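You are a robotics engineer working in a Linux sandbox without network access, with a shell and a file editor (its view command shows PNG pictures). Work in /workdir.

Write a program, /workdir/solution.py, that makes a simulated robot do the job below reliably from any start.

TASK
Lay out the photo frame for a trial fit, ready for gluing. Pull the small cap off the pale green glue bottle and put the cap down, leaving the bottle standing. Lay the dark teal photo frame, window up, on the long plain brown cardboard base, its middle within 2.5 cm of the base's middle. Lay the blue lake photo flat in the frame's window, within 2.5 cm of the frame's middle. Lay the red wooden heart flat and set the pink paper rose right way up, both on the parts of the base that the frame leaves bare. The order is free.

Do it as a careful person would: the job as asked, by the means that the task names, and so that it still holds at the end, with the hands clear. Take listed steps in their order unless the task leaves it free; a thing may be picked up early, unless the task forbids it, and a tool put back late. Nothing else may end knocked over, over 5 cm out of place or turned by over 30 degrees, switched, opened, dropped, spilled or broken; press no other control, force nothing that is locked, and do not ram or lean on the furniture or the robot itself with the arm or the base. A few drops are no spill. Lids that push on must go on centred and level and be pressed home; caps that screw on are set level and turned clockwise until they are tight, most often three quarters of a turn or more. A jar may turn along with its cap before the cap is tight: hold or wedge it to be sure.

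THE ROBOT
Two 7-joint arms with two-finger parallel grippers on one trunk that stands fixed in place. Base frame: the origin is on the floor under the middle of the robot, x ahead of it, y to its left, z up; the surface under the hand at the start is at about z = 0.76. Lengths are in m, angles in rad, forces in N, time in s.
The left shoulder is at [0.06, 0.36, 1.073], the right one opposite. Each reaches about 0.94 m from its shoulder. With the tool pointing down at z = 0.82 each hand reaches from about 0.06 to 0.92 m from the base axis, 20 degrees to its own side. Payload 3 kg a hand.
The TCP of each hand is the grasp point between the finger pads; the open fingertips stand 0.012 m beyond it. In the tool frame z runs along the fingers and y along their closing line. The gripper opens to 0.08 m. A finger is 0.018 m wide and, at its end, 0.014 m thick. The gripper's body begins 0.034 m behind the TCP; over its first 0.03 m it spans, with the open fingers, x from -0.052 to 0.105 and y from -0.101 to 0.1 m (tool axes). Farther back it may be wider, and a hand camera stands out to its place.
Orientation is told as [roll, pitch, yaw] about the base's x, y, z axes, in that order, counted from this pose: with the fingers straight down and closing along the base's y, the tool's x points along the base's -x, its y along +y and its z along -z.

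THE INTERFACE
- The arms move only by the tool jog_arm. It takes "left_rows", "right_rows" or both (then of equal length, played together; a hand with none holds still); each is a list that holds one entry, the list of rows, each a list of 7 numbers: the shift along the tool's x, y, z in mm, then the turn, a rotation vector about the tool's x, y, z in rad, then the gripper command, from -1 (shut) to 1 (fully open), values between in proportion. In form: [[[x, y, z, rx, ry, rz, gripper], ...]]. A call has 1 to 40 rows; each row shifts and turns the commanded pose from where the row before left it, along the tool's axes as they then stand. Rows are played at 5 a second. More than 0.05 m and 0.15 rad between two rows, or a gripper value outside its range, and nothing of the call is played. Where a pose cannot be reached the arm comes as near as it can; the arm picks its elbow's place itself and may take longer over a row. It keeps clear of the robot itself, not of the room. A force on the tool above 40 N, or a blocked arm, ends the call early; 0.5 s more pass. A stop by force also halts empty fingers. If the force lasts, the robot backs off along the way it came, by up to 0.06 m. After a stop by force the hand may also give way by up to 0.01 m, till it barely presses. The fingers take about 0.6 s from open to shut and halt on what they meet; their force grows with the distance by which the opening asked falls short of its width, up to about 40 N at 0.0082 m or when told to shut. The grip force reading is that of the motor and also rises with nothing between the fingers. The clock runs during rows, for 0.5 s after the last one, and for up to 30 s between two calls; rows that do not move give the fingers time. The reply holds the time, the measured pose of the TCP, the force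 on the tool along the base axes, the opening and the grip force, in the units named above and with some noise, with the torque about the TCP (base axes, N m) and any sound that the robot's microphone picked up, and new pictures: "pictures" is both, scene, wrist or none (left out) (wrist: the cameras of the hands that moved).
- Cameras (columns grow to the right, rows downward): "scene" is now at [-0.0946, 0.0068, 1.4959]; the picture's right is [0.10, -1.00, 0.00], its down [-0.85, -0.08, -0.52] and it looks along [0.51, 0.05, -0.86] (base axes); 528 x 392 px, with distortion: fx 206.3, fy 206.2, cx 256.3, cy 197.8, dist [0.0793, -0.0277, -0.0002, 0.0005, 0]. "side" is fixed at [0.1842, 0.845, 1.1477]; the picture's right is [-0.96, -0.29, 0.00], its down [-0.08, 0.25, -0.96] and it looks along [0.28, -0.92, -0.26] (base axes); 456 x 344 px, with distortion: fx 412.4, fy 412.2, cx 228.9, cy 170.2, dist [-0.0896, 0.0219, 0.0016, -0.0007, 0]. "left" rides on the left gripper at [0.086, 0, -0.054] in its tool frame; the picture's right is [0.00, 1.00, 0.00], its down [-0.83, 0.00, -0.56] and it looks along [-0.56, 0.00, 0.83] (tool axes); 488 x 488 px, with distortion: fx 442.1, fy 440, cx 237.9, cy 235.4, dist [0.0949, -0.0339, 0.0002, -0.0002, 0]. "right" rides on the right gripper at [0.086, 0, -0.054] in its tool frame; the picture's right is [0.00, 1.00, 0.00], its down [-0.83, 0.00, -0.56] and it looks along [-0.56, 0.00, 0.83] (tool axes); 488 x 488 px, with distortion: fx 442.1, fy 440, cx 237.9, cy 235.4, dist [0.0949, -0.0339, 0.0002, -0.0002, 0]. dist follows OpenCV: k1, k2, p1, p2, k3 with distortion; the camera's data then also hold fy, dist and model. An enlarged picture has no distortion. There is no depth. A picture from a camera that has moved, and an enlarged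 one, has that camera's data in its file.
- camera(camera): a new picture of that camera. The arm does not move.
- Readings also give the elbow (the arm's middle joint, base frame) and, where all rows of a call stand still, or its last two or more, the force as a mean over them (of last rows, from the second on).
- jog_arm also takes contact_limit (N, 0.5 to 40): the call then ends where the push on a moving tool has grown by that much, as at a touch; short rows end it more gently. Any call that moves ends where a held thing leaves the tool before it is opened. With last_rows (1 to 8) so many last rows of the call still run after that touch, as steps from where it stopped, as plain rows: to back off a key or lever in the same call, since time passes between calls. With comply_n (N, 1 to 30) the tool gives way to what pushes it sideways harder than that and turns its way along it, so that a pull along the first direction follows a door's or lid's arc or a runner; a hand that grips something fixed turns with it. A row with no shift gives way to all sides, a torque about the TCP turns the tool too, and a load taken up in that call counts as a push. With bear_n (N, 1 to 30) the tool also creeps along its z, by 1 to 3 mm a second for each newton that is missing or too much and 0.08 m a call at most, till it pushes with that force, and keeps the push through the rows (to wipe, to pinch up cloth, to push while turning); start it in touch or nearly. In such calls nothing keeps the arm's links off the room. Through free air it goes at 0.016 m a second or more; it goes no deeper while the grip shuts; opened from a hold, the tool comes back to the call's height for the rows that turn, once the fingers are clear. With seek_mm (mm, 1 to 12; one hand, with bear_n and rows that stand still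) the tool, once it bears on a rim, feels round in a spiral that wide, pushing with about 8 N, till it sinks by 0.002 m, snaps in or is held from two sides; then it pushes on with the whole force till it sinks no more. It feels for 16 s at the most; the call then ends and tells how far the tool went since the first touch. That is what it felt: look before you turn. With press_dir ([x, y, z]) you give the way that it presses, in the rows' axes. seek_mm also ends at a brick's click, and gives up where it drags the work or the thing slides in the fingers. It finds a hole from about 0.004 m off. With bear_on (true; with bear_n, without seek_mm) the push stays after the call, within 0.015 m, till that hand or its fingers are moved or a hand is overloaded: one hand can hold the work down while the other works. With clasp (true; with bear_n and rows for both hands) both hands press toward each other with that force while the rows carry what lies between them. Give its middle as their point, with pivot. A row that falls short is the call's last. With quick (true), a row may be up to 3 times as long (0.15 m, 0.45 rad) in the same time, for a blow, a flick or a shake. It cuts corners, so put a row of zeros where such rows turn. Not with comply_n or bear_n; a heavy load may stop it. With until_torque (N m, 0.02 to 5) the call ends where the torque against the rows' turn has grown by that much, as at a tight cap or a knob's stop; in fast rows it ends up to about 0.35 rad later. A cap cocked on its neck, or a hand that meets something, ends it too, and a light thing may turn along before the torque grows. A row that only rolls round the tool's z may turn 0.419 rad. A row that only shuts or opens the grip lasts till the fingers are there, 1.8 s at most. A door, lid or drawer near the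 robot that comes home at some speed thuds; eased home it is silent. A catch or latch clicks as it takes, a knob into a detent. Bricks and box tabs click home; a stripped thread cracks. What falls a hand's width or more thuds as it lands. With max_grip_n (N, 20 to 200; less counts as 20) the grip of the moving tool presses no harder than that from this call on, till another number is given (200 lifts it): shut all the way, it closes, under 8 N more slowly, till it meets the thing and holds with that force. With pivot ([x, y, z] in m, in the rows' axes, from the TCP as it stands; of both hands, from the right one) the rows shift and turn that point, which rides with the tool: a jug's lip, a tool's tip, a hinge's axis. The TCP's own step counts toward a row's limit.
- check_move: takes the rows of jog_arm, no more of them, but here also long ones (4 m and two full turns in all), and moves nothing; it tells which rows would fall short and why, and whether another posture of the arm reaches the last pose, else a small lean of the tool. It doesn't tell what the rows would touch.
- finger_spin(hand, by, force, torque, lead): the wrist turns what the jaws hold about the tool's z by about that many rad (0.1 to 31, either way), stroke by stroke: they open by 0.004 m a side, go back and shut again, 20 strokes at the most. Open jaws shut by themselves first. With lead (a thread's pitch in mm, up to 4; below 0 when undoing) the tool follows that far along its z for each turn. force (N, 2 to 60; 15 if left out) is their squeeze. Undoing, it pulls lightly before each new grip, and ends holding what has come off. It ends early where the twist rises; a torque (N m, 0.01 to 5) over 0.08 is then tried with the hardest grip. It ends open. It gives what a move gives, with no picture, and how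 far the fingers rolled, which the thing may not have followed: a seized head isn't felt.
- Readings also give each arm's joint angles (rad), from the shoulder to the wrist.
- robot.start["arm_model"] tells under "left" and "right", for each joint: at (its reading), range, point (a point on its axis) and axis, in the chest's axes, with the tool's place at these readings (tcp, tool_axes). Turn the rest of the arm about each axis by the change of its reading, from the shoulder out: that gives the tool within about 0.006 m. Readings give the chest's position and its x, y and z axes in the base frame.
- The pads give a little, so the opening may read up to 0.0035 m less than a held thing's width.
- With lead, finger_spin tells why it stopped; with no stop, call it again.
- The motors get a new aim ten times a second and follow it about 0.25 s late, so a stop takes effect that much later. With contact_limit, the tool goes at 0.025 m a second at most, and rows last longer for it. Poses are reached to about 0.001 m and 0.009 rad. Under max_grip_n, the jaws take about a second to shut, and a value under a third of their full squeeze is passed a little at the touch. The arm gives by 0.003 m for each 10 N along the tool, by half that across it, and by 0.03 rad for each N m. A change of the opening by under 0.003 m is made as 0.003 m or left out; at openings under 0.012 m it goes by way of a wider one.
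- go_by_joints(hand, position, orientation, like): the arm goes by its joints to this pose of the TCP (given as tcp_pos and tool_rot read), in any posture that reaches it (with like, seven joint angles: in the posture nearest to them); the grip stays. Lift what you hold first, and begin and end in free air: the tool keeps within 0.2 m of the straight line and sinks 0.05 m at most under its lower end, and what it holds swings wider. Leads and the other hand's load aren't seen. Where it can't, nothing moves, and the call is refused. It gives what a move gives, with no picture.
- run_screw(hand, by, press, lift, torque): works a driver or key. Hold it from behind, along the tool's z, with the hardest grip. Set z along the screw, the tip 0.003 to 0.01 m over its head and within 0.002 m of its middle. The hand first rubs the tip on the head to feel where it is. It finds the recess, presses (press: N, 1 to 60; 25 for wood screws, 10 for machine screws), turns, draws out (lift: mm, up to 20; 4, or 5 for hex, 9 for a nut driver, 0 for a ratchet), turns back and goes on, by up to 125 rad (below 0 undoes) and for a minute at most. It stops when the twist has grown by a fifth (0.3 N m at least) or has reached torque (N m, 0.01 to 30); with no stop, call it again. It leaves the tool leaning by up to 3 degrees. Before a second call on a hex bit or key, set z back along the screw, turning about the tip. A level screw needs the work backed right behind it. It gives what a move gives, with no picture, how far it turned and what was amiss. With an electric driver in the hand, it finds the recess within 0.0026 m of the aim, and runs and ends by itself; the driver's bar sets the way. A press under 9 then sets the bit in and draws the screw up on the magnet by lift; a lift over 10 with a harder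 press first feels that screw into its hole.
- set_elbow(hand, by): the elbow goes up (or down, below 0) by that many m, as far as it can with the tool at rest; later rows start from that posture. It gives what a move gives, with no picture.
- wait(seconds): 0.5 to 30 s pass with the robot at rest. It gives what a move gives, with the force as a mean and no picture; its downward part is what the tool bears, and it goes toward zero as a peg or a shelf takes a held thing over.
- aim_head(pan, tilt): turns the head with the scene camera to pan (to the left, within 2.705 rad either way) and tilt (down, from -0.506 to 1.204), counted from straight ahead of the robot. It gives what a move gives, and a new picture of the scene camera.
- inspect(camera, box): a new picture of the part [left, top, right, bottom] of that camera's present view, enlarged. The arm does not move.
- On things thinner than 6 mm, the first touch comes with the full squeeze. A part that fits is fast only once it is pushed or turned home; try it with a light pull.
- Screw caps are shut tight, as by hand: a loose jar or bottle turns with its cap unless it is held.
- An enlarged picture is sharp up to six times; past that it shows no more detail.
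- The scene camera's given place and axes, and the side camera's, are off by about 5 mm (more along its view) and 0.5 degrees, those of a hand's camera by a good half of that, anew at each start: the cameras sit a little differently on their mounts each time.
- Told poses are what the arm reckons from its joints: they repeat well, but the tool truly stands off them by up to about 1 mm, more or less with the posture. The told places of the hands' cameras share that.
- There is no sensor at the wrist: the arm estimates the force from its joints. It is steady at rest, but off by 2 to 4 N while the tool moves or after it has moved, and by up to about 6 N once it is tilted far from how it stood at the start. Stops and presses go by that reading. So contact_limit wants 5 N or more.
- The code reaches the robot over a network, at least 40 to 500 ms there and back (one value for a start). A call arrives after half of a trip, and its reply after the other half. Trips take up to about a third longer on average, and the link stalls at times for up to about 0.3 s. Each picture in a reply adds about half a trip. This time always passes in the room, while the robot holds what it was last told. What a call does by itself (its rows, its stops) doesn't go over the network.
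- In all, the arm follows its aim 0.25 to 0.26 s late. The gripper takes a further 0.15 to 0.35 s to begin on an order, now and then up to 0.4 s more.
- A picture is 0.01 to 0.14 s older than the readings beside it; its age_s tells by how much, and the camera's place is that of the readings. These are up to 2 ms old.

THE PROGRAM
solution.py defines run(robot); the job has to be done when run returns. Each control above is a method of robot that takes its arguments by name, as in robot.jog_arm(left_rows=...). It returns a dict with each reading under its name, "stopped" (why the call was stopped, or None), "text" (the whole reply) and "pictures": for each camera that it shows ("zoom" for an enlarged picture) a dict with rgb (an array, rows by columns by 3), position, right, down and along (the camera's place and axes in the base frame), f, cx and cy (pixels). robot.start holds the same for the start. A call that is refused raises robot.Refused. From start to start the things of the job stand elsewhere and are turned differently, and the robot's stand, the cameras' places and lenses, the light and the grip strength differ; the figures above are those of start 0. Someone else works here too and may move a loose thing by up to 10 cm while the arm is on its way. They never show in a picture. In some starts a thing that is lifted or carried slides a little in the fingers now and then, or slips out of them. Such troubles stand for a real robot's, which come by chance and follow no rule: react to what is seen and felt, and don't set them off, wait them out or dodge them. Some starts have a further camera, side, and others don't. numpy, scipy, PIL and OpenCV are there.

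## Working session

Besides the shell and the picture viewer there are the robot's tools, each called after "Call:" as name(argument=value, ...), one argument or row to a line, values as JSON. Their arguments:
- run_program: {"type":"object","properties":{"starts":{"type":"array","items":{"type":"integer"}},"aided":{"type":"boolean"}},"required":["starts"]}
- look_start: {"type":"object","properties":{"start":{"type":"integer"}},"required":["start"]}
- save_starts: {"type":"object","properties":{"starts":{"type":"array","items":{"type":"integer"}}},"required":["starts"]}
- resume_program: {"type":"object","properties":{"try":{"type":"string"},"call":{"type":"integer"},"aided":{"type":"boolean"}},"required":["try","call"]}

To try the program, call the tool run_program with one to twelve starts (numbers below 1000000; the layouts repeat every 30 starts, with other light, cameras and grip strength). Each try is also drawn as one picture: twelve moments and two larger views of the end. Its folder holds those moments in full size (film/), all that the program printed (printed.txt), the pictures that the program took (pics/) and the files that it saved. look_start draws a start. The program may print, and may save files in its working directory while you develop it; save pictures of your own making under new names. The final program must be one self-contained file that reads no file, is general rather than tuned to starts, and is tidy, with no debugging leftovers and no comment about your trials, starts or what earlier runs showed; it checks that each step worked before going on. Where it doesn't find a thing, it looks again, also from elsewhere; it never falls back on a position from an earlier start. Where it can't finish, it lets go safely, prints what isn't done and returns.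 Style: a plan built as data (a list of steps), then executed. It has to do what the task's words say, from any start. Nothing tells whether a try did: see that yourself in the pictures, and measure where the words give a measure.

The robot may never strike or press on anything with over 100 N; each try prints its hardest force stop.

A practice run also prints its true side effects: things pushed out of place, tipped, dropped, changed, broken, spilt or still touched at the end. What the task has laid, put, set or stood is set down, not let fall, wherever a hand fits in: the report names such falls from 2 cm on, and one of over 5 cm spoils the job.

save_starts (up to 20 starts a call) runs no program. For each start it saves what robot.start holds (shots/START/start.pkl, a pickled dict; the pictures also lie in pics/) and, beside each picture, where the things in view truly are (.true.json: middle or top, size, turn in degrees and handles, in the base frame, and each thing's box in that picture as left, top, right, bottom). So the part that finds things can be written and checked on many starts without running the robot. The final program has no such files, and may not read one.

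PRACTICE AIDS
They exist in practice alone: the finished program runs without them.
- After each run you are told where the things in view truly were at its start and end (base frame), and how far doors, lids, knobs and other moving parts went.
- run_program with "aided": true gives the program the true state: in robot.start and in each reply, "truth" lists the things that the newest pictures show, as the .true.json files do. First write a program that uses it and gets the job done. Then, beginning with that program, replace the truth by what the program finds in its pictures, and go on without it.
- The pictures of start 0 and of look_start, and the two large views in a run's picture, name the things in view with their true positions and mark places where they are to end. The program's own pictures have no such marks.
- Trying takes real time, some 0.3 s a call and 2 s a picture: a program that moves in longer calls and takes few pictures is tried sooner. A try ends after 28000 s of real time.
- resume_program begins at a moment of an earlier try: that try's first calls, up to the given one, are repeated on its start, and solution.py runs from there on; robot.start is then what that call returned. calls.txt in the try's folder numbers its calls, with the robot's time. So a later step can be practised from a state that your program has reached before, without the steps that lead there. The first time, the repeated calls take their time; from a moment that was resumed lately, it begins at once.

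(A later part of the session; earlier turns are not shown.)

Call:
run_program(
  starts=[0,2,27,28],
  aided=true,
)

```text
start 0: the program ran to its end; ended at 104 s after 51 calls; force stops 0; side effects: none; picture: runs/024_start0/film.png
truly, at the start (base frame, m): glue bottle middle [0.503, 0.26, 0.824], turned 53.0 degrees; photo frame middle [0.464, 0.041, 0.765], turned -90.0 degrees; cardboard base top [0.54, -0.184, 0.77], turned 87.0 degrees; lake photo middle [0.6, -0.06, 0.761], its own corners [[0.548, -0.034, 0.76], [0.556, -0.098, 0.76], [0.652, -0.086, 0.76], [0.644, -0.023, 0.76]], 100% lying open; wooden heart middle [0.588, -0.29, 0.762], turned -76.0 degrees; cardboard base middle [0.542, -0.185, 0.765], turned 91.0 degrees; rolled paper rose middle [0.339, -0.341, 0.766], turned -109.0 degrees; glue bottle cap middle [0.503, 0.26, 0.88], turned 53.0 degrees; cardboard dress cut-out middle [0.655, 0.235, 0.762], turned -85.0 degrees; cardboard strut middle [0.7, 0.31, 0.762], turned -102.0 degrees; marked backing board middle [0.71, 0.435, 0.762], turned -4.0 degrees; poppies photo middle [0.575, 0.46, 0.762], its own corners [[0.532, 0.499, 0.76], [0.522, 0.436, 0.76], [0.618, 0.421, 0.76], [0.628, 0.484, 0.76]], 100% lying open; glue brush middle [0.816, 0.343, 0.765], turned -86.0 degrees; paint brush middle [0.854, 0.373, 0.765], turned -93.0 degrees; glue pot lid middle [0.915, 0.2, 0.807], turned -90.0 degrees; masking tape roll middle [0.78, -0.25, 0.769], turned -90.0 degrees
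truly, at the end (base frame, m): glue bottle middle [0.501, 0.259, 0.824], turned 53.0 degrees; photo frame middle [0.464, 0.041, 0.765], turned -90.0 degrees; cardboard base top [0.54, -0.184, 0.77], turned 87.0 degrees; lake photo middle [0.6, -0.06, 0.761], its own corners [[0.548, -0.034, 0.76], [0.556, -0.098, 0.76], [0.652, -0.086, 0.76], [0.644, -0.023, 0.76]], 100% lying open; wooden heart middle [0.588, -0.29, 0.762], turned -76.0 degrees; cardboard base middle [0.542, -0.185, 0.765], turned 91.0 degrees; rolled paper rose middle [0.339, -0.341, 0.766], turned -109.0 degrees; glue bottle cap middle [0.429, 0.259, 0.771], turned 35.0 degrees; poppies photo middle [0.575, 0.46, 0.762], its own corners [[0.532, 0.499, 0.76], [0.522, 0.436, 0.76], [0.618, 0.421, 0.76], [0.628, 0.484, 0.76]], 100% lying open; cardboard dress cut-out middle [0.655, 0.235, 0.762], turned -85.0 degrees; cardboard strut middle [0.7, 0.31, 0.762], turned -102.0 degrees; marked backing board middle [0.71, 0.435, 0.762], turned -4.0 degrees; teal cover paper middle [0.64, 0.59, 0.76], its own corners [[0.516, 0.651, 0.762], [0.51, 0.542, 0.762], [0.764, 0.528, 0.762], [0.77, 0.638, 0.762]], 100% lying open
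Trying to topple: no clear way for the left arm.
Trying to topple: no clear way for the left arm.
Trying to topple: no clear way for the left arm.
Trying to topple: no clear way for the left arm.
Trying to topple: no clear way for the left arm.
Trying to topple: no clear way for the left arm.
Trying to topple: no clear way for the left arm.
Trying to topple: no clear way for the left arm.
Trying to topple: no clear way for the left arm.
Trying to topple: no clear way for the left arm.
Trying to topple: no clear way for the left arm.
Trying to topple: no clear way for the left arm.
Trying to topple: no clear way for the left arm.
Trying to topple: no clear way for the left arm.
Trying to topple: no clear way for the left arm.
Trying to topple: no clear way for the left arm.
Trying to topple: no clear way for the left arm.
Trying to topple: no clear way for the left arm.
Trying to topple: no clear way for the left arm.
Trying to topple: no clear way for the left arm.
Trying to topple: no clear way for the left arm.
Trying to topple: no clear way for the left arm.
Trying to topple: no clear way for the left arm.
Trying to topple: no clear way for the left arm.
Not done: lay the frame on the base; lay the photo in the window; lay the heart on the base; set the rose on the base; take the left hand clear.

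start 2: the program ran to its end; ended at 313 s after 128 calls; force stops 0; side effects: none; picture: runs/024_start2/film.png
truly, at the start (base frame, m): glue bottle middle [0.859, 0.038, 0.824], turned -29.0 degrees; photo frame middle [0.469, 0.002, 0.765], turned -90.0 degrees; cardboard base top [0.644, -0.196, 0.77], turned -172.0 degrees; lake photo middle [0.75, -0.01, 0.761], its own corners [[0.698, 0.016, 0.76], [0.706, -0.048, 0.76], [0.802, -0.036, 0.76], [0.794, 0.027, 0.76]], 100% lying open; wooden heart middle [0.817, -0.244, 0.762], turned -131.0 degrees; cardboard base middle [0.644, -0.194, 0.765], turned -168.0 degrees; rolled paper rose middle [0.549, -0.397, 0.766], turned 6.0 degrees; glue bottle cap middle [0.859, 0.038, 0.88], turned -29.0 degrees; green paper sheet middle [0.8, -0.518, 0.762], its own corners [[0.691, -0.373, 0.761], [0.699, -0.668, 0.77], [0.909, -0.662, 0.774], [0.901, -0.367, 0.761]], 100% lying open; cardboard dress cut-out middle [0.805, 0.285, 0.762], turned -85.0 degrees
truly, at the end (base frame, m): glue bottle middle [0.859, 0.037, 0.824], turned -29.0 degrees; photo frame middle [0.469, 0.002, 0.765], turned -90.0 degrees; cardboard base top [0.644, -0.196, 0.77], turned -172.0 degrees; lake photo middle [0.75, -0.01, 0.761], its own corners [[0.698, 0.016, 0.76], [0.706, -0.048, 0.76], [0.802, -0.036, 0.76], [0.794, 0.027, 0.76]], 100% lying open; wooden heart middle [0.817, -0.244, 0.762], turned -131.0 degrees; cardboard base middle [0.644, -0.194, 0.765], turned -168.0 degrees; rolled paper rose middle [0.549, -0.397, 0.766], turned 6.0 degrees; glue bottle cap middle [0.469, 0.276, 0.771], turned 67.0 degrees; cardboard dress cut-out middle [0.805, 0.285, 0.762], turned -85.0 degrees; poppies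 photo middle [0.725, 0.51, 0.762], its own corners [[0.682, 0.549, 0.76], [0.672, 0.486, 0.76], [0.768, 0.471, 0.76], [0.778, 0.534, 0.76]], 100% lying open; cardboard strut middle [0.85, 0.36, 0.762], turned -102.0 degrees; marked backing board middle [0.86, 0.485, 0.762], turned -4.0 degrees
truly, parts that move: printer power key slides from 0 (shut) to 2 (open) mm: -0 at the start, -0 to -0 on the way, -0 at the end; printer print key slides from 0 (shut) to 2 (open) mm: -0 at the start, -0 to -0 on the way, -0 at the end; printer lid turns from 0 (shut) to 105 (open) degrees: -0 at the start, -0 to -0 on the way, -0 at the end
Not done: lay the frame on the base; lay the photo in the window; lay the heart on the base; set the rose on the base; take the left hand clear.

start 27: the program ran to its end; ended at 246 s after 131 calls; force stops 0; side effects: none; picture: runs/024_start27/film.png
truly, at the start (base frame, m): glue bottle middle [0.701, 0.278, 0.824], turned -114.0 degrees; photo frame middle [0.564, 0.04, 0.765], turned -90.0 degrees; cardboard base top [0.7, -0.213, 0.77], turned -169.0 degrees; lake photo middle [0.8, -0.01, 0.761], its own corners [[0.748, 0.016, 0.76], [0.756, -0.048, 0.76], [0.852, -0.036, 0.76], [0.844, 0.028, 0.76]], 100% lying open; wooden heart middle [0.839, -0.314, 0.762], turned 144.0 degrees; cardboard base middle [0.7, -0.211, 0.765], turned -166.0 degrees; rolled paper rose middle [0.552, -0.31, 0.766], turned 13.0 degrees; glue bottle cap middle [0.701, 0.278, 0.88], turned -114.0 degrees; cardboard dress cut-out middle [0.855, 0.285, 0.762], turned -85.0 degrees; cardboard strut middle [0.9, 0.36, 0.762], turned -102.0 degrees; poppies photo middle [0.775, 0.51, 0.762], its own corners [[0.732,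 0.549, 0.76], [0.722, 0.486, 0.76], [0.818, 0.471, 0.76], [0.828, 0.534, 0.76]], 100% lying open; masking tape roll middle [0.98, -0.2, 0.769], turned -90.0 degrees
truly, at the end (base frame, m): glue bottle middle [0.702, 0.278, 0.824], turned -114.0 degrees; photo frame middle [0.564, 0.04, 0.765], turned -90.0 degrees; cardboard base top [0.7, -0.213, 0.77], turned -169.0 degrees; lake photo middle [0.8, -0.01, 0.761], its own corners [[0.748, 0.016, 0.76], [0.756, -0.048, 0.76], [0.852, -0.036, 0.76], [0.844, 0.028, 0.76]], 100% lying open; wooden heart middle [0.839, -0.314, 0.762], turned 144.0 degrees; cardboard base middle [0.7, -0.211, 0.765], turned -166.0 degrees; rolled paper rose middle [0.552, -0.31, 0.766], turned 13.0 degrees; glue bottle cap middle [0.478, 0.275, 0.771], turned -21.0 degrees; cardboard dress cut-out middle [0.855, 0.285, 0.762], turned -85.0 degrees; poppies photo middle [0.775, 0.51, 0.762], its own corners [[0.732, 0.549, 0.76], [0.722, 0.486, 0.76], [0.818, 0.471, 0.76], [0.828, 0.534, 0.76]], 100% lying open; cardboard strut middle [0.9, 0.36, 0.762], turned -102.0 degrees
Not done: lay the frame on the base; lay the photo in the window; lay the heart on the base; set the rose on the base; take the left hand clear.

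start 28: the program ran to its end; ended at 277 s after 120 calls; force stops 0; side effects: none; picture: runs/024_start28/film.png
truly, at the start (base frame, m): glue bottle middle [0.679, 0.364, 0.824], turned -120.0 degrees; photo frame middle [0.548, 0.079, 0.765], turned -90.0 degrees; cardboard base top [0.63, -0.16, 0.77], turned -4.0 degrees; lake photo middle [0.75, -0.01, 0.761], its own corners [[0.698, 0.016, 0.76], [0.706, -0.048, 0.76], [0.802, -0.036, 0.76], [0.794, 0.027, 0.76]], 100% lying open; wooden heart middle [0.769, -0.197, 0.762], turned -46.0 degrees; cardboard base middle [0.629, -0.162, 0.765], turned 0.0 degrees; rolled paper rose middle [0.539, -0.329, 0.766], turned -173.0 degrees; glue bottle cap middle [0.679, 0.364, 0.88], turned -120.0 degrees; masking tape roll middle [0.93, -0.2, 0.769], turned -90.0 degrees
truly, at the end (base frame, m): glue bottle middle [0.663, 0.358, 0.824], turned -129.0 degrees; photo frame middle [0.548, 0.079, 0.765], turned -90.0 degrees; cardboard base top [0.63, -0.16, 0.77], turned -4.0 degrees; lake photo middle [0.75, -0.01, 0.761], its own corners [[0.698, 0.016, 0.76], [0.706, -0.048, 0.76], [0.802, -0.036, 0.76], [0.794, 0.027, 0.76]], 100% lying open; wooden heart middle [0.769, -0.197, 0.762], turned -46.0 degrees; cardboard base middle [0.629, -0.162, 0.765], turned 0.0 degrees; rolled paper rose middle [0.539, -0.329, 0.766], turned -173.0 degrees; glue bottle cap middle [0.493, 0.269, 0.771], turned -81.0 degrees; cardboard dress cut-out middle [0.805, 0.285, 0.762], turned -85.0 degrees; poppies photo middle [0.725, 0.51, 0.762], its own corners [[0.682, 0.549, 0.76], [0.672, 0.486, 0.76], [0.768, 0.471, 0.76], [0.778, 0.534, 0.76]], 100% lying open; cardboard strut middle [0.85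, 0.36, 0.762], turned -102.0 degrees
Not done: lay the frame on the base; lay the photo in the window; lay the heart on the base; set the rose on the base; take the left hand clear.
```

```bash
cd /workdir; ls; wc -l src/* final.py; grep -h "see.*cap\|STEP" runs/024_start*/log.txt | cut -c1-200 | head -120
```

```text
dev
final.py
mont.py
pics
runs
shots
solution.py
src
start0
tab.py
   135 src/a_head.py
   154 src/b_arm.py
   106 src/c_hand.py
   339 src/d_vision.py
   229 src/e_job.py
   522 src/f_work.py
    61 src/g_plan.py
  1546 final.py
  3092 total
STEP look over the table 0
STEP true the cameras 7
STEP hold the bottle 14
STEP pull the cap off and put it down 24
STEP take the right hand clear 37
STEP stand the bottle back in its place 40
STEP see that the cap stands 46
 see 49 cap 0.66 [0.4281 0.2584 0.76  ] 60.0 err [-0.9 -0.6  0. ] -65.0 tilt 0
STEP topple 49
STEP topple 51
STEP topple 51
STEP topple 51
STEP look over the table 0
STEP true the cameras 7
STEP hold the bottle 14
STEP pull the cap off and put it down 24
STEP take the right hand clear 38
STEP stand the bottle back in its place 41
STEP see that the cap stands 47
 see 49 cap 0.71 [0.4534 0.2697 0.76  ] 27.0 err [ 1.4 -0.3  0. ] 4.0 tilt 0
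STEP topple 49
STEP see that the cap stands 55
 see 57 cap 0.68 [0.494 0.276 0.76 ] 45.0 err [ 0. -0.  5.] -1.0 tilt 95
 see 74 cap 0.72 [0.4938 0.2747 0.76  ] 216.0 err [-0.2 -0.3  0. ] 66.0 tilt 0
STEP topple 74
STEP see that the cap stands 80
 see 82 cap 0.76 [0.4492 0.2652 0.76  ] 210.0 err [1.2 1.2 0. ] 64.0 tilt 0
STEP topple 82
STEP see that the cap stands 88
 see 90 cap 0.67 [0.4957 0.2664 0.76  ] 249.0 err [1.7 1.4 5. ] -11.0 tilt 95
 see 105 cap 0.72 [0.4974 0.2698 0.76  ] 18.0 err [2.4 1.8 0. ] -4.0 tilt 0
STEP topple 105
STEP see that the cap stands 111
 see 113 cap 0.69 [0.4715 0.2764 0.76  ] 48.0 err [ 0.5 -0.6  5. ] -2.0 tilt 95
 see 128 cap 0.71 [0.4706 0.2772 0.76  ] 354.0 err [1.6 1.2 0. ] 17.0 tilt 0
STEP look over the table 0
STEP true the cameras 7
STEP hold the bottle 14
STEP pull the cap off and put it down 24
STEP take the right hand clear 37
STEP stand the bottle back in its place 38
STEP see that the cap stands 44
 see 46 cap 0.69 [0.5559 0.2353 0.76  ] 222.0 err [-0.1  0.3  0. ] -63.0 tilt 0
STEP topple 46
STEP see that the cap stands 52
 see 54 cap 0.69 [0.5206 0.2744 0.76  ] 33.0 err [2.6 0.4 5. ] 9.0 tilt 95
 see 71 cap 0.69 [0.521  0.2738 0.76  ] 231.0 err [ 0.  -1.2  0. ] -47.0 tilt 0
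STEP topple 71
STEP see that the cap stands 77
 see 79 cap 0.74 [0.4655 0.2784 0.76  ] 210.0 err [0.5 1.4 0. ] -69.0 tilt 0
STEP topple 79
STEP see that the cap stands 85
 see 87 cap 0.69 [0.4876 0.2747 0.76  ] 123.0 err [0.6 1.7 5. ] -2.0 tilt 95
 see 105 cap 0.68 [0.4897 0.2749 0.76  ] 219.0 err [1.7 0.9 0. ] 32.0 tilt 0
STEP topple 105
STEP see that the cap stands 111
 see 113 cap 0.70 [0.4777 0.274  0.76  ] 27.0 err [1.7 1.  5. ] -5.0 tilt 95
 see 131 cap 0.69 [0.4799 0.2745 0.76  ] 33.0 err [ 1.9 -0.5  0. ] -36.0 tilt 0
STEP look over the table 0
STEP true the cameras 7
STEP hold the bottle 14
STEP pull the cap off and put it down 24
STEP take the right hand clear 37
STEP stand the bottle back in its place 40
STEP see that the cap stands 49
 see 51 cap 0.70 [0.4473 0.2674 0.76  ] 24.0 err [1.3 1.4 0. ] -65.0 tilt 0
STEP topple 51
STEP see that the cap stands 57
 see 59 cap 0.66 [0.4716 0.2621 0.76  ] 342.0 err [ 2.6 -0.9  5. ] -10.0 tilt 95
 see 77 cap 0.69 [0.4762 0.2612 0.76  ] 261.0 err [ 3.2 -1.8  0. ] -64.0 tilt 0
STEP topple 77
STEP see that the cap stands 83
 see 87 cap 0.72 [0.4525 0.262  0.76  ] 162.0 err [ 2.5 -1.   0. ] 37.0 tilt 0
STEP topple 87
STEP see that the cap stands 93
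 see 95 cap 0.72 [0.5206 0.2608 0.76  ] 60.0 err [-1.4 -1.2  0. ] -81.0 tilt 0
STEP topple 95
STEP see that the cap stands 101
 see 103 cap 0.67 [0.4923 0.268  0.76  ] 345.0 err [ 2.3 -3.   5. ] -4.0 tilt 95
 see 120 cap 0.71 [0.4924 0.2673 0.76  ] 0.0 err [-0.6 -1.7  0. ] -9.0 tilt 0
```

```bash
cd /workdir; cat src/a_head.py src/b_arm.py
```

```text
"""Trial fit of a photo frame: uncap the glue, then lay heart, rose, frame and photo on the base.

The head camera finds the things and a hand camera measures each one just before it is taken.
Lengths are in metres, angles in radians, and places in the robot's base frame.
"""
from collections import namedtuple
from itertools import product

import cv2
import numpy as np
from scipy import ndimage, optimize
from scipy.spatial.transform import Rotation

DEG = np.pi / 180
UP = np.array([0.0, 0.0, 1.0])
TABLE = 0.76
TRAVEL_HEIGHT = 0.97

# Length, width and height of the things.
SIZE = {
    'base': (0.235, 0.088, 0.010),
    'frame': (0.154, 0.110, 0.010),
    'photo': (0.097, 0.064, 0.001),
    'heart': (0.029, 0.032, 0.004),
    'rose': (0.025, 0.025, 0.012),
    'bottle': (0.039, 0.039, 0.132),
    'cap': (0.015, 0.015, 0.023),
}
WINDOW = (0.111, 0.070)
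WINDOW_FLOOR = 0.004
CAP_SEAT = 0.109

# The hand, in tool axes.
OPEN = 0.08
FINGERTIP = 0.012
FINGER_HALF_WIDTH = 0.009
FINGER_THICKNESS = 0.014
CAMERA_PLACE = np.array([0.086, 0.0, -0.054])
CAMERA_AXIS = np.array([-0.5625, 0.0, 0.8268])
TOOL_AT_REST = np.diag([-1.0, 1.0, -1.0])

Pose = namedtuple('Pose', 'at axes')
Thing = namedtuple('Thing', 'at yaw')  # the middle of its underside, and the way its length points
Box = namedtuple('Box', 'at yaw length width top')


class Setback(Exception):
    """A try at a step did not work out; the step may be tried again."""


# ---------------------------------------------------------------- geometry

def turned(vector):
    return Rotation.from_rotvec(vector).as_matrix()


def flat(angle):
    return np.array([np.cos(angle), np.sin(angle), 0.0])


def bearing(vector):
    return np.arctan2(vector[1], vector[0])


def wrap(angle, period=2 * np.pi):
    return (angle + period / 2) % period - period / 2


def apart(a, b):
    return np.hypot(a[0] - b[0], a[1] - b[1])


def at_height(point, z):
    return np.array([point[0], point[1], z])


def tool(heading, dip=90 * DEG, roll=0.0):
    """Tool axes: fingers along heading, dipped below level; with no roll the camera is on top."""
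    z = np.cos(dip) * flat(heading) - np.sin(dip) * UP
    x = np.sin(dip) * flat(heading) + np.cos(dip) * UP
    return np.column_stack([x, np.cross(z, x), z]) @ turned([0, 0, roll])


def shifted(pose, vector):
    return Pose(pose.at + vector, pose.axes)


def raised(pose, z):
    return Pose(at_height(pose.at, max(z, pose.at[2])), pose.axes)


def backed(pose, distance):
    return shifted(pose, -distance * pose.axes[:, 2])


def carried(pose, start, end):
    """Where a hand that holds a thing at start has to be for the thing to be at end."""
    spin = turned((end.yaw - start.yaw) * UP)
    return Pose(end.at + spin @ (pose.at - start.at), spin @ pose.axes)


def legs(poses, length):
    """The poses that cut a way of straight moves into legs of at most a length."""
    for start, end in zip(poses, poses[1:]):
        turn = Rotation.from_matrix(start.axes.T @ end.axes).as_rotvec()
        count = int(1 + np.linalg.norm(end.at - start.at) / length)
        for part in np.arange(1, count + 1) / count:
            yield Pose(start.at + part * (end.at - start.at), start.axes @ turned(part * turn))


def to_world(thing, local):
    return thing.at + np.asarray(local) @ turned(thing.yaw * UP).T


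def to_local(thing, points):
    return (np.asarray(points) - thing.at) @ turned(thing.yaw * UP)


def box_of(name, thing):
    length, width, height = SIZE[name]
    return Box(thing.at, thing.yaw, length, width, thing.at[2] + height)


def box_gap(box, points):
    """Signed distance of points from a box that reaches down to the floor."""
    local = to_local(box, points)
    out = np.stack([np.abs(local[..., 0]) - box.length / 2, np.abs(local[..., 1]) - box.width / 2,
                    np.asarray(points)[..., 2] - box.top])
    return np.linalg.norm(np.maximum(out, 0), axis=0) + np.minimum(out.max(0), 0)


def lattice(*axes):
    return np.array(list(product(*axes)), float)


# ---------------------------------------------------------------- arm model and choice of routes

# Points on the skin of the hand without its fingers: body, side block and camera.
HAND_SKIN = np.vstack([
    lattice([-0.022, 0.022], np.linspace(-0.1, 0.1, 11), [-0.037]),
    lattice([-0.032, 0.032], np.linspace(-0.102, 0.102, 9), [-0.07, -0.11]),
    lattice([-0.052], [-0.017, 0, 0.017], [-0.035, -0.07]),
    lattice([0.055, 0.083, 0.108], [-0.013, 0.013], [-0.05, -0.08])])
FINGER_SKIN = lattice([-0.009, 0.009], np.linspace(-0.058, 0.058, 5), [0.012])
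LINK_RADII = np.array([0.045, 0.05, 0.055, 0.06, 0.06, 0.06, 0.06, 0.06, 0.07])

Option = namedtuple('Option', 'poses cost note', defaults=(0.0, None))
Route = namedtuple('Route', 'poses note joints straight merit')


class Arm:
    """Kinematics of one arm, for many postures at once."""

    def __init__(self, model, chest):
        self.rest = np.array(model['at'])
        self.low, self.high = np.array(model['range']).T
        self.points = np.array(model['point']) + chest
        self.axes = np.array(model['axis']) / np.linalg.norm(model['axis'], axis=1)[:, None]
        self.cross = [np.cross(np.eye(3), axis) for axis in self.axes]
        self.tcp = np.array(model['tcp']) + chest
        self.tool_axes = np.array(model['tool_axes']).T
        self.shoulder = self.points[0]
        self.seeds = np.random.default_rng(0).uniform(
            [-1.6, -0.3, -1.6, 0.9, -2.6, 0.3, -3.3], [1.6, 1.2, 1.6, 2.4, 2.6, 2.4, 1.8], (14, 7))

    def forward(self, joints):
        """TCP, tool axes, joint points and joint axes of each posture."""
        spin, shift = np.tile(np.eye(3), (len(joints), 1, 1)), np.zeros((len(joints), 3))
        points, axes = [], []
        for angle, point, axis, cross in zip((joints - self.rest).T, self.points, self.axes, self.cross):
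            points.append(spin @ point + shift)
            axes.append(spin @ axis)
            angle = angle[:, None, None]
            spin = spin @ (np.eye(3) + np.sin(angle) * cross + (1 - np.cos(angle)) * (cross @ cross))
            shift = points[-1] - spin @ point
        return spin @ self.tcp + shift, spin @ self.tool_axes, np.stack(points, 1), np.stack(axes, 1)

    def follow(self, joints, goal, centring=0.0):
        """One least-motion step toward the goal poses; also gives the miss before the step."""
        at, axes, points, spins = self.forward(joints)
        turn = Rotation.from_matrix(goal.axes @ axes.transpose(0, 2, 1)).as_rotvec()
        miss = np.hstack([goal.at - at, 0.3 * turn])
        rates = np.concatenate([np.cross(spins, at[:, None] - points), 0.3 * spins], 2)
        drift = -centring * ((2 * joints - self.high - self.low) / (self.high - self.low)) ** 3
        wanted = (miss - np.einsum('nj,njk->nk', drift, rates))[..., None]
        for _ in range(2):
            square = rates.transpose(0, 2, 1) @ rates + 1e-5 * np.eye(6)
            step = drift + (rates @ np.linalg.solve(square, wanted))[..., 0]
            stopped = ((joints <= self.low) & (step < 0)) | ((joints >= self.high) & (step > 0))
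            if not stopped.any():
                break
            rates[stopped] = 0
        step /= np.maximum(1, np.abs(step).max(1, keepdims=True) / 0.4)
        return np.clip(joints + step, self.low, self.high), np.linalg.norm(miss, axis=1)

    def links(self, joints):
        """Middles of balls of LINK_RADII that cover wrist, forearm and elbow."""
        at, axes, points, spins = self.forward(joints)
        elbow, wrist, sideways = points[:, 3], points[:, 4], 0.065 * spins[:, 5]
        behind = [at - back * axes[:, :, 2] for back in (0.125, 0.165, 0.215)]
        forearm = [wrist + part * (elbow - wrist) for part in (0.3, 0.6, 1.0)]
        return np.stack([*behind, wrist - sideways / 2, wrist, wrist + sideways, *forearm], 1)

    def ease(self, joints, room):
        """How well each posture keeps off joint stops, full stretch and the room: 1 is well, 0 not at all."""
        stops = np.minimum(joints - self.low, self.high - joints).min(1)
        links = self.links(joints)
        gap = np.minimum(room.gap(links, targets=False), room.robot_gap(links)) - LINK_RADII
        return np.min([0.05 + stops / 0.3, (joints[:, 3] - 0.5) / 0.3, gap.min(1) / 0.02], axis=0)

    def track(self, joints, path, room, hand_ease):
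        """Follows straight moves between poses as the controller does; gives the end and the least ease."""
        least = np.ones(len(joints))
        for start, end in zip(path, path[1:]):
            turn = Rotation.from_matrix(start.axes.transpose(0, 2, 1) @ end.axes).as_rotvec()
            least[np.linalg.norm(turn, axis=1) > 170 * DEG] = 0  # a half turn might go either way round
            count = int(1 + max(np.abs(end.at - start.at).max() / 0.04, np.abs(turn).max() / 0.2))
            for part in np.arange(1, count + 1) / count:
                goal = Pose(start.at + part * (end.at - start.at), start.axes @ turned(part * turn))
                for _ in range(3):
                    joints, miss = self.follow(joints, goal)
                least = np.min([least, self.ease(joints, room), hand_ease(goal), 2 - miss / 0.001], axis=0)
        return joints, least

    def swings(self, now, goals, room):
        """Postures for each goal pose, and the ease of going to them by the joints."""
        rows = np.repeat(np.arange(len(goals.at)), len(self.seeds))
        joints = np.tile(self.seeds, (len(goals.at), 1))
        for count in range(45):
            joints, miss = self.follow(joints, Pose(goals.at[rows], goals.axes[rows]), centring=0.25 * (count < 38))
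        ease = np.where(miss < 0.0005, 1.0, -1.0)
        for part in np.linspace(0.1, 1, 10):
            between = now + part * (joints - now)
            ease = np.min([ease, self.ease(between, room), room.travel_ease(Pose(*self.forward(between)[:2]))], axis=0)
        return rows, joints, ease

    def choose(self, now, options, room, swing=False, at_work=False):
        """The best of some routes of equal length, or None; it begins by a straight move or a swing of the joints."""
        def spread(rows):
            return [Pose(np.array([options[i].poses[k].at for i in rows]),
                         np.array([options[i].poses[k].axes for i in rows]))
                    for k in range(len(options[0].poses))]

        rows = np.arange(len(options))
        here, firsts = np.tile(now, (len(rows), 1)), spread(rows)[0]
        joints, ease = self.track(here, [Pose(*self.forward(here)[:2]), firsts], room,
                                  room.work_ease if at_work else room.travel_ease)
        if swing:
            rows, joints, ease = map(np.concatenate, zip((rows, joints, ease), self.swings(now, firsts, room)))
        straight = np.arange(len(rows)) < len(options)
        rows, joints, straight, ease = (values[ease > 0] for values in (rows, joints, straight, ease))
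        if len(rows):
            ease = np.minimum(ease, self.track(joints, spread(rows), room, room.work_ease)[1])
        if not np.any(ease > 0):
            return None
        costs = np.array([option.cost for option in options])
        merit = np.where(ease > 0, ease - costs[rows] + costs.min(), -np.inf)
        best = np.argmax(merit - 0.1 * ~straight - 0.03 * np.abs(joints - now).sum(1))
        return Route(options[rows[best]].poses, options[rows[best]].note, joints[best], straight[best], merit[best])


class Room:
    """What an arm has to keep clear of: furniture, things, the head's mast and the other arm."""

    PLATFORM = Box(np.array([-0.14, 0.0, 0.0]), 0.0, 0.6, 0.96, 0.74)
    MAST = Box(np.array([-0.13, 0.0, 0.0]), 0.0, 0.16, 0.16, 1.6)

    def __init__(self, edge, boxes, targets, balls, radii):
        self.boxes = [self.PLATFORM, self.MAST, Box(np.array([edge + 1, 0, 0]), 0.0, 2.0, 3.0, TABLE), *boxes]
        self.targets, self.balls, self.radii = targets, balls, radii

    def gap(self, points, targets=True):
        return np.min([box_gap(box, points) for box in self.boxes + (self.targets if targets else [])], axis=0)

    def robot_gap(self, points):
        square = (points ** 2).sum(-1)[..., None] + (self.balls ** 2).sum(-1) - 2 * points @ self.balls.T
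        return (np.sqrt(np.maximum(square, 0)) - self.radii).min(-1)

    def travel_ease(self, poses):
        """On the way the whole hand keeps well off everything."""
        skin = poses.at[:, None] + np.vstack([HAND_SKIN, FINGER_SKIN]) @ poses.axes.transpose(0, 2, 1)
        return (np.minimum(self.gap(skin), self.robot_gap(skin)).min(1) - 0.01) / 0.015

    def work_ease(self, poses):
        """At work the body of the hand keeps just off everything but what it is to carry."""
        skin = poses.at[:, None] + HAND_SKIN @ poses.axes.transpose(0, 2, 1)
        return np.minimum(self.gap(skin, targets=False), self.robot_gap(skin)).min(1) / 0.01
```

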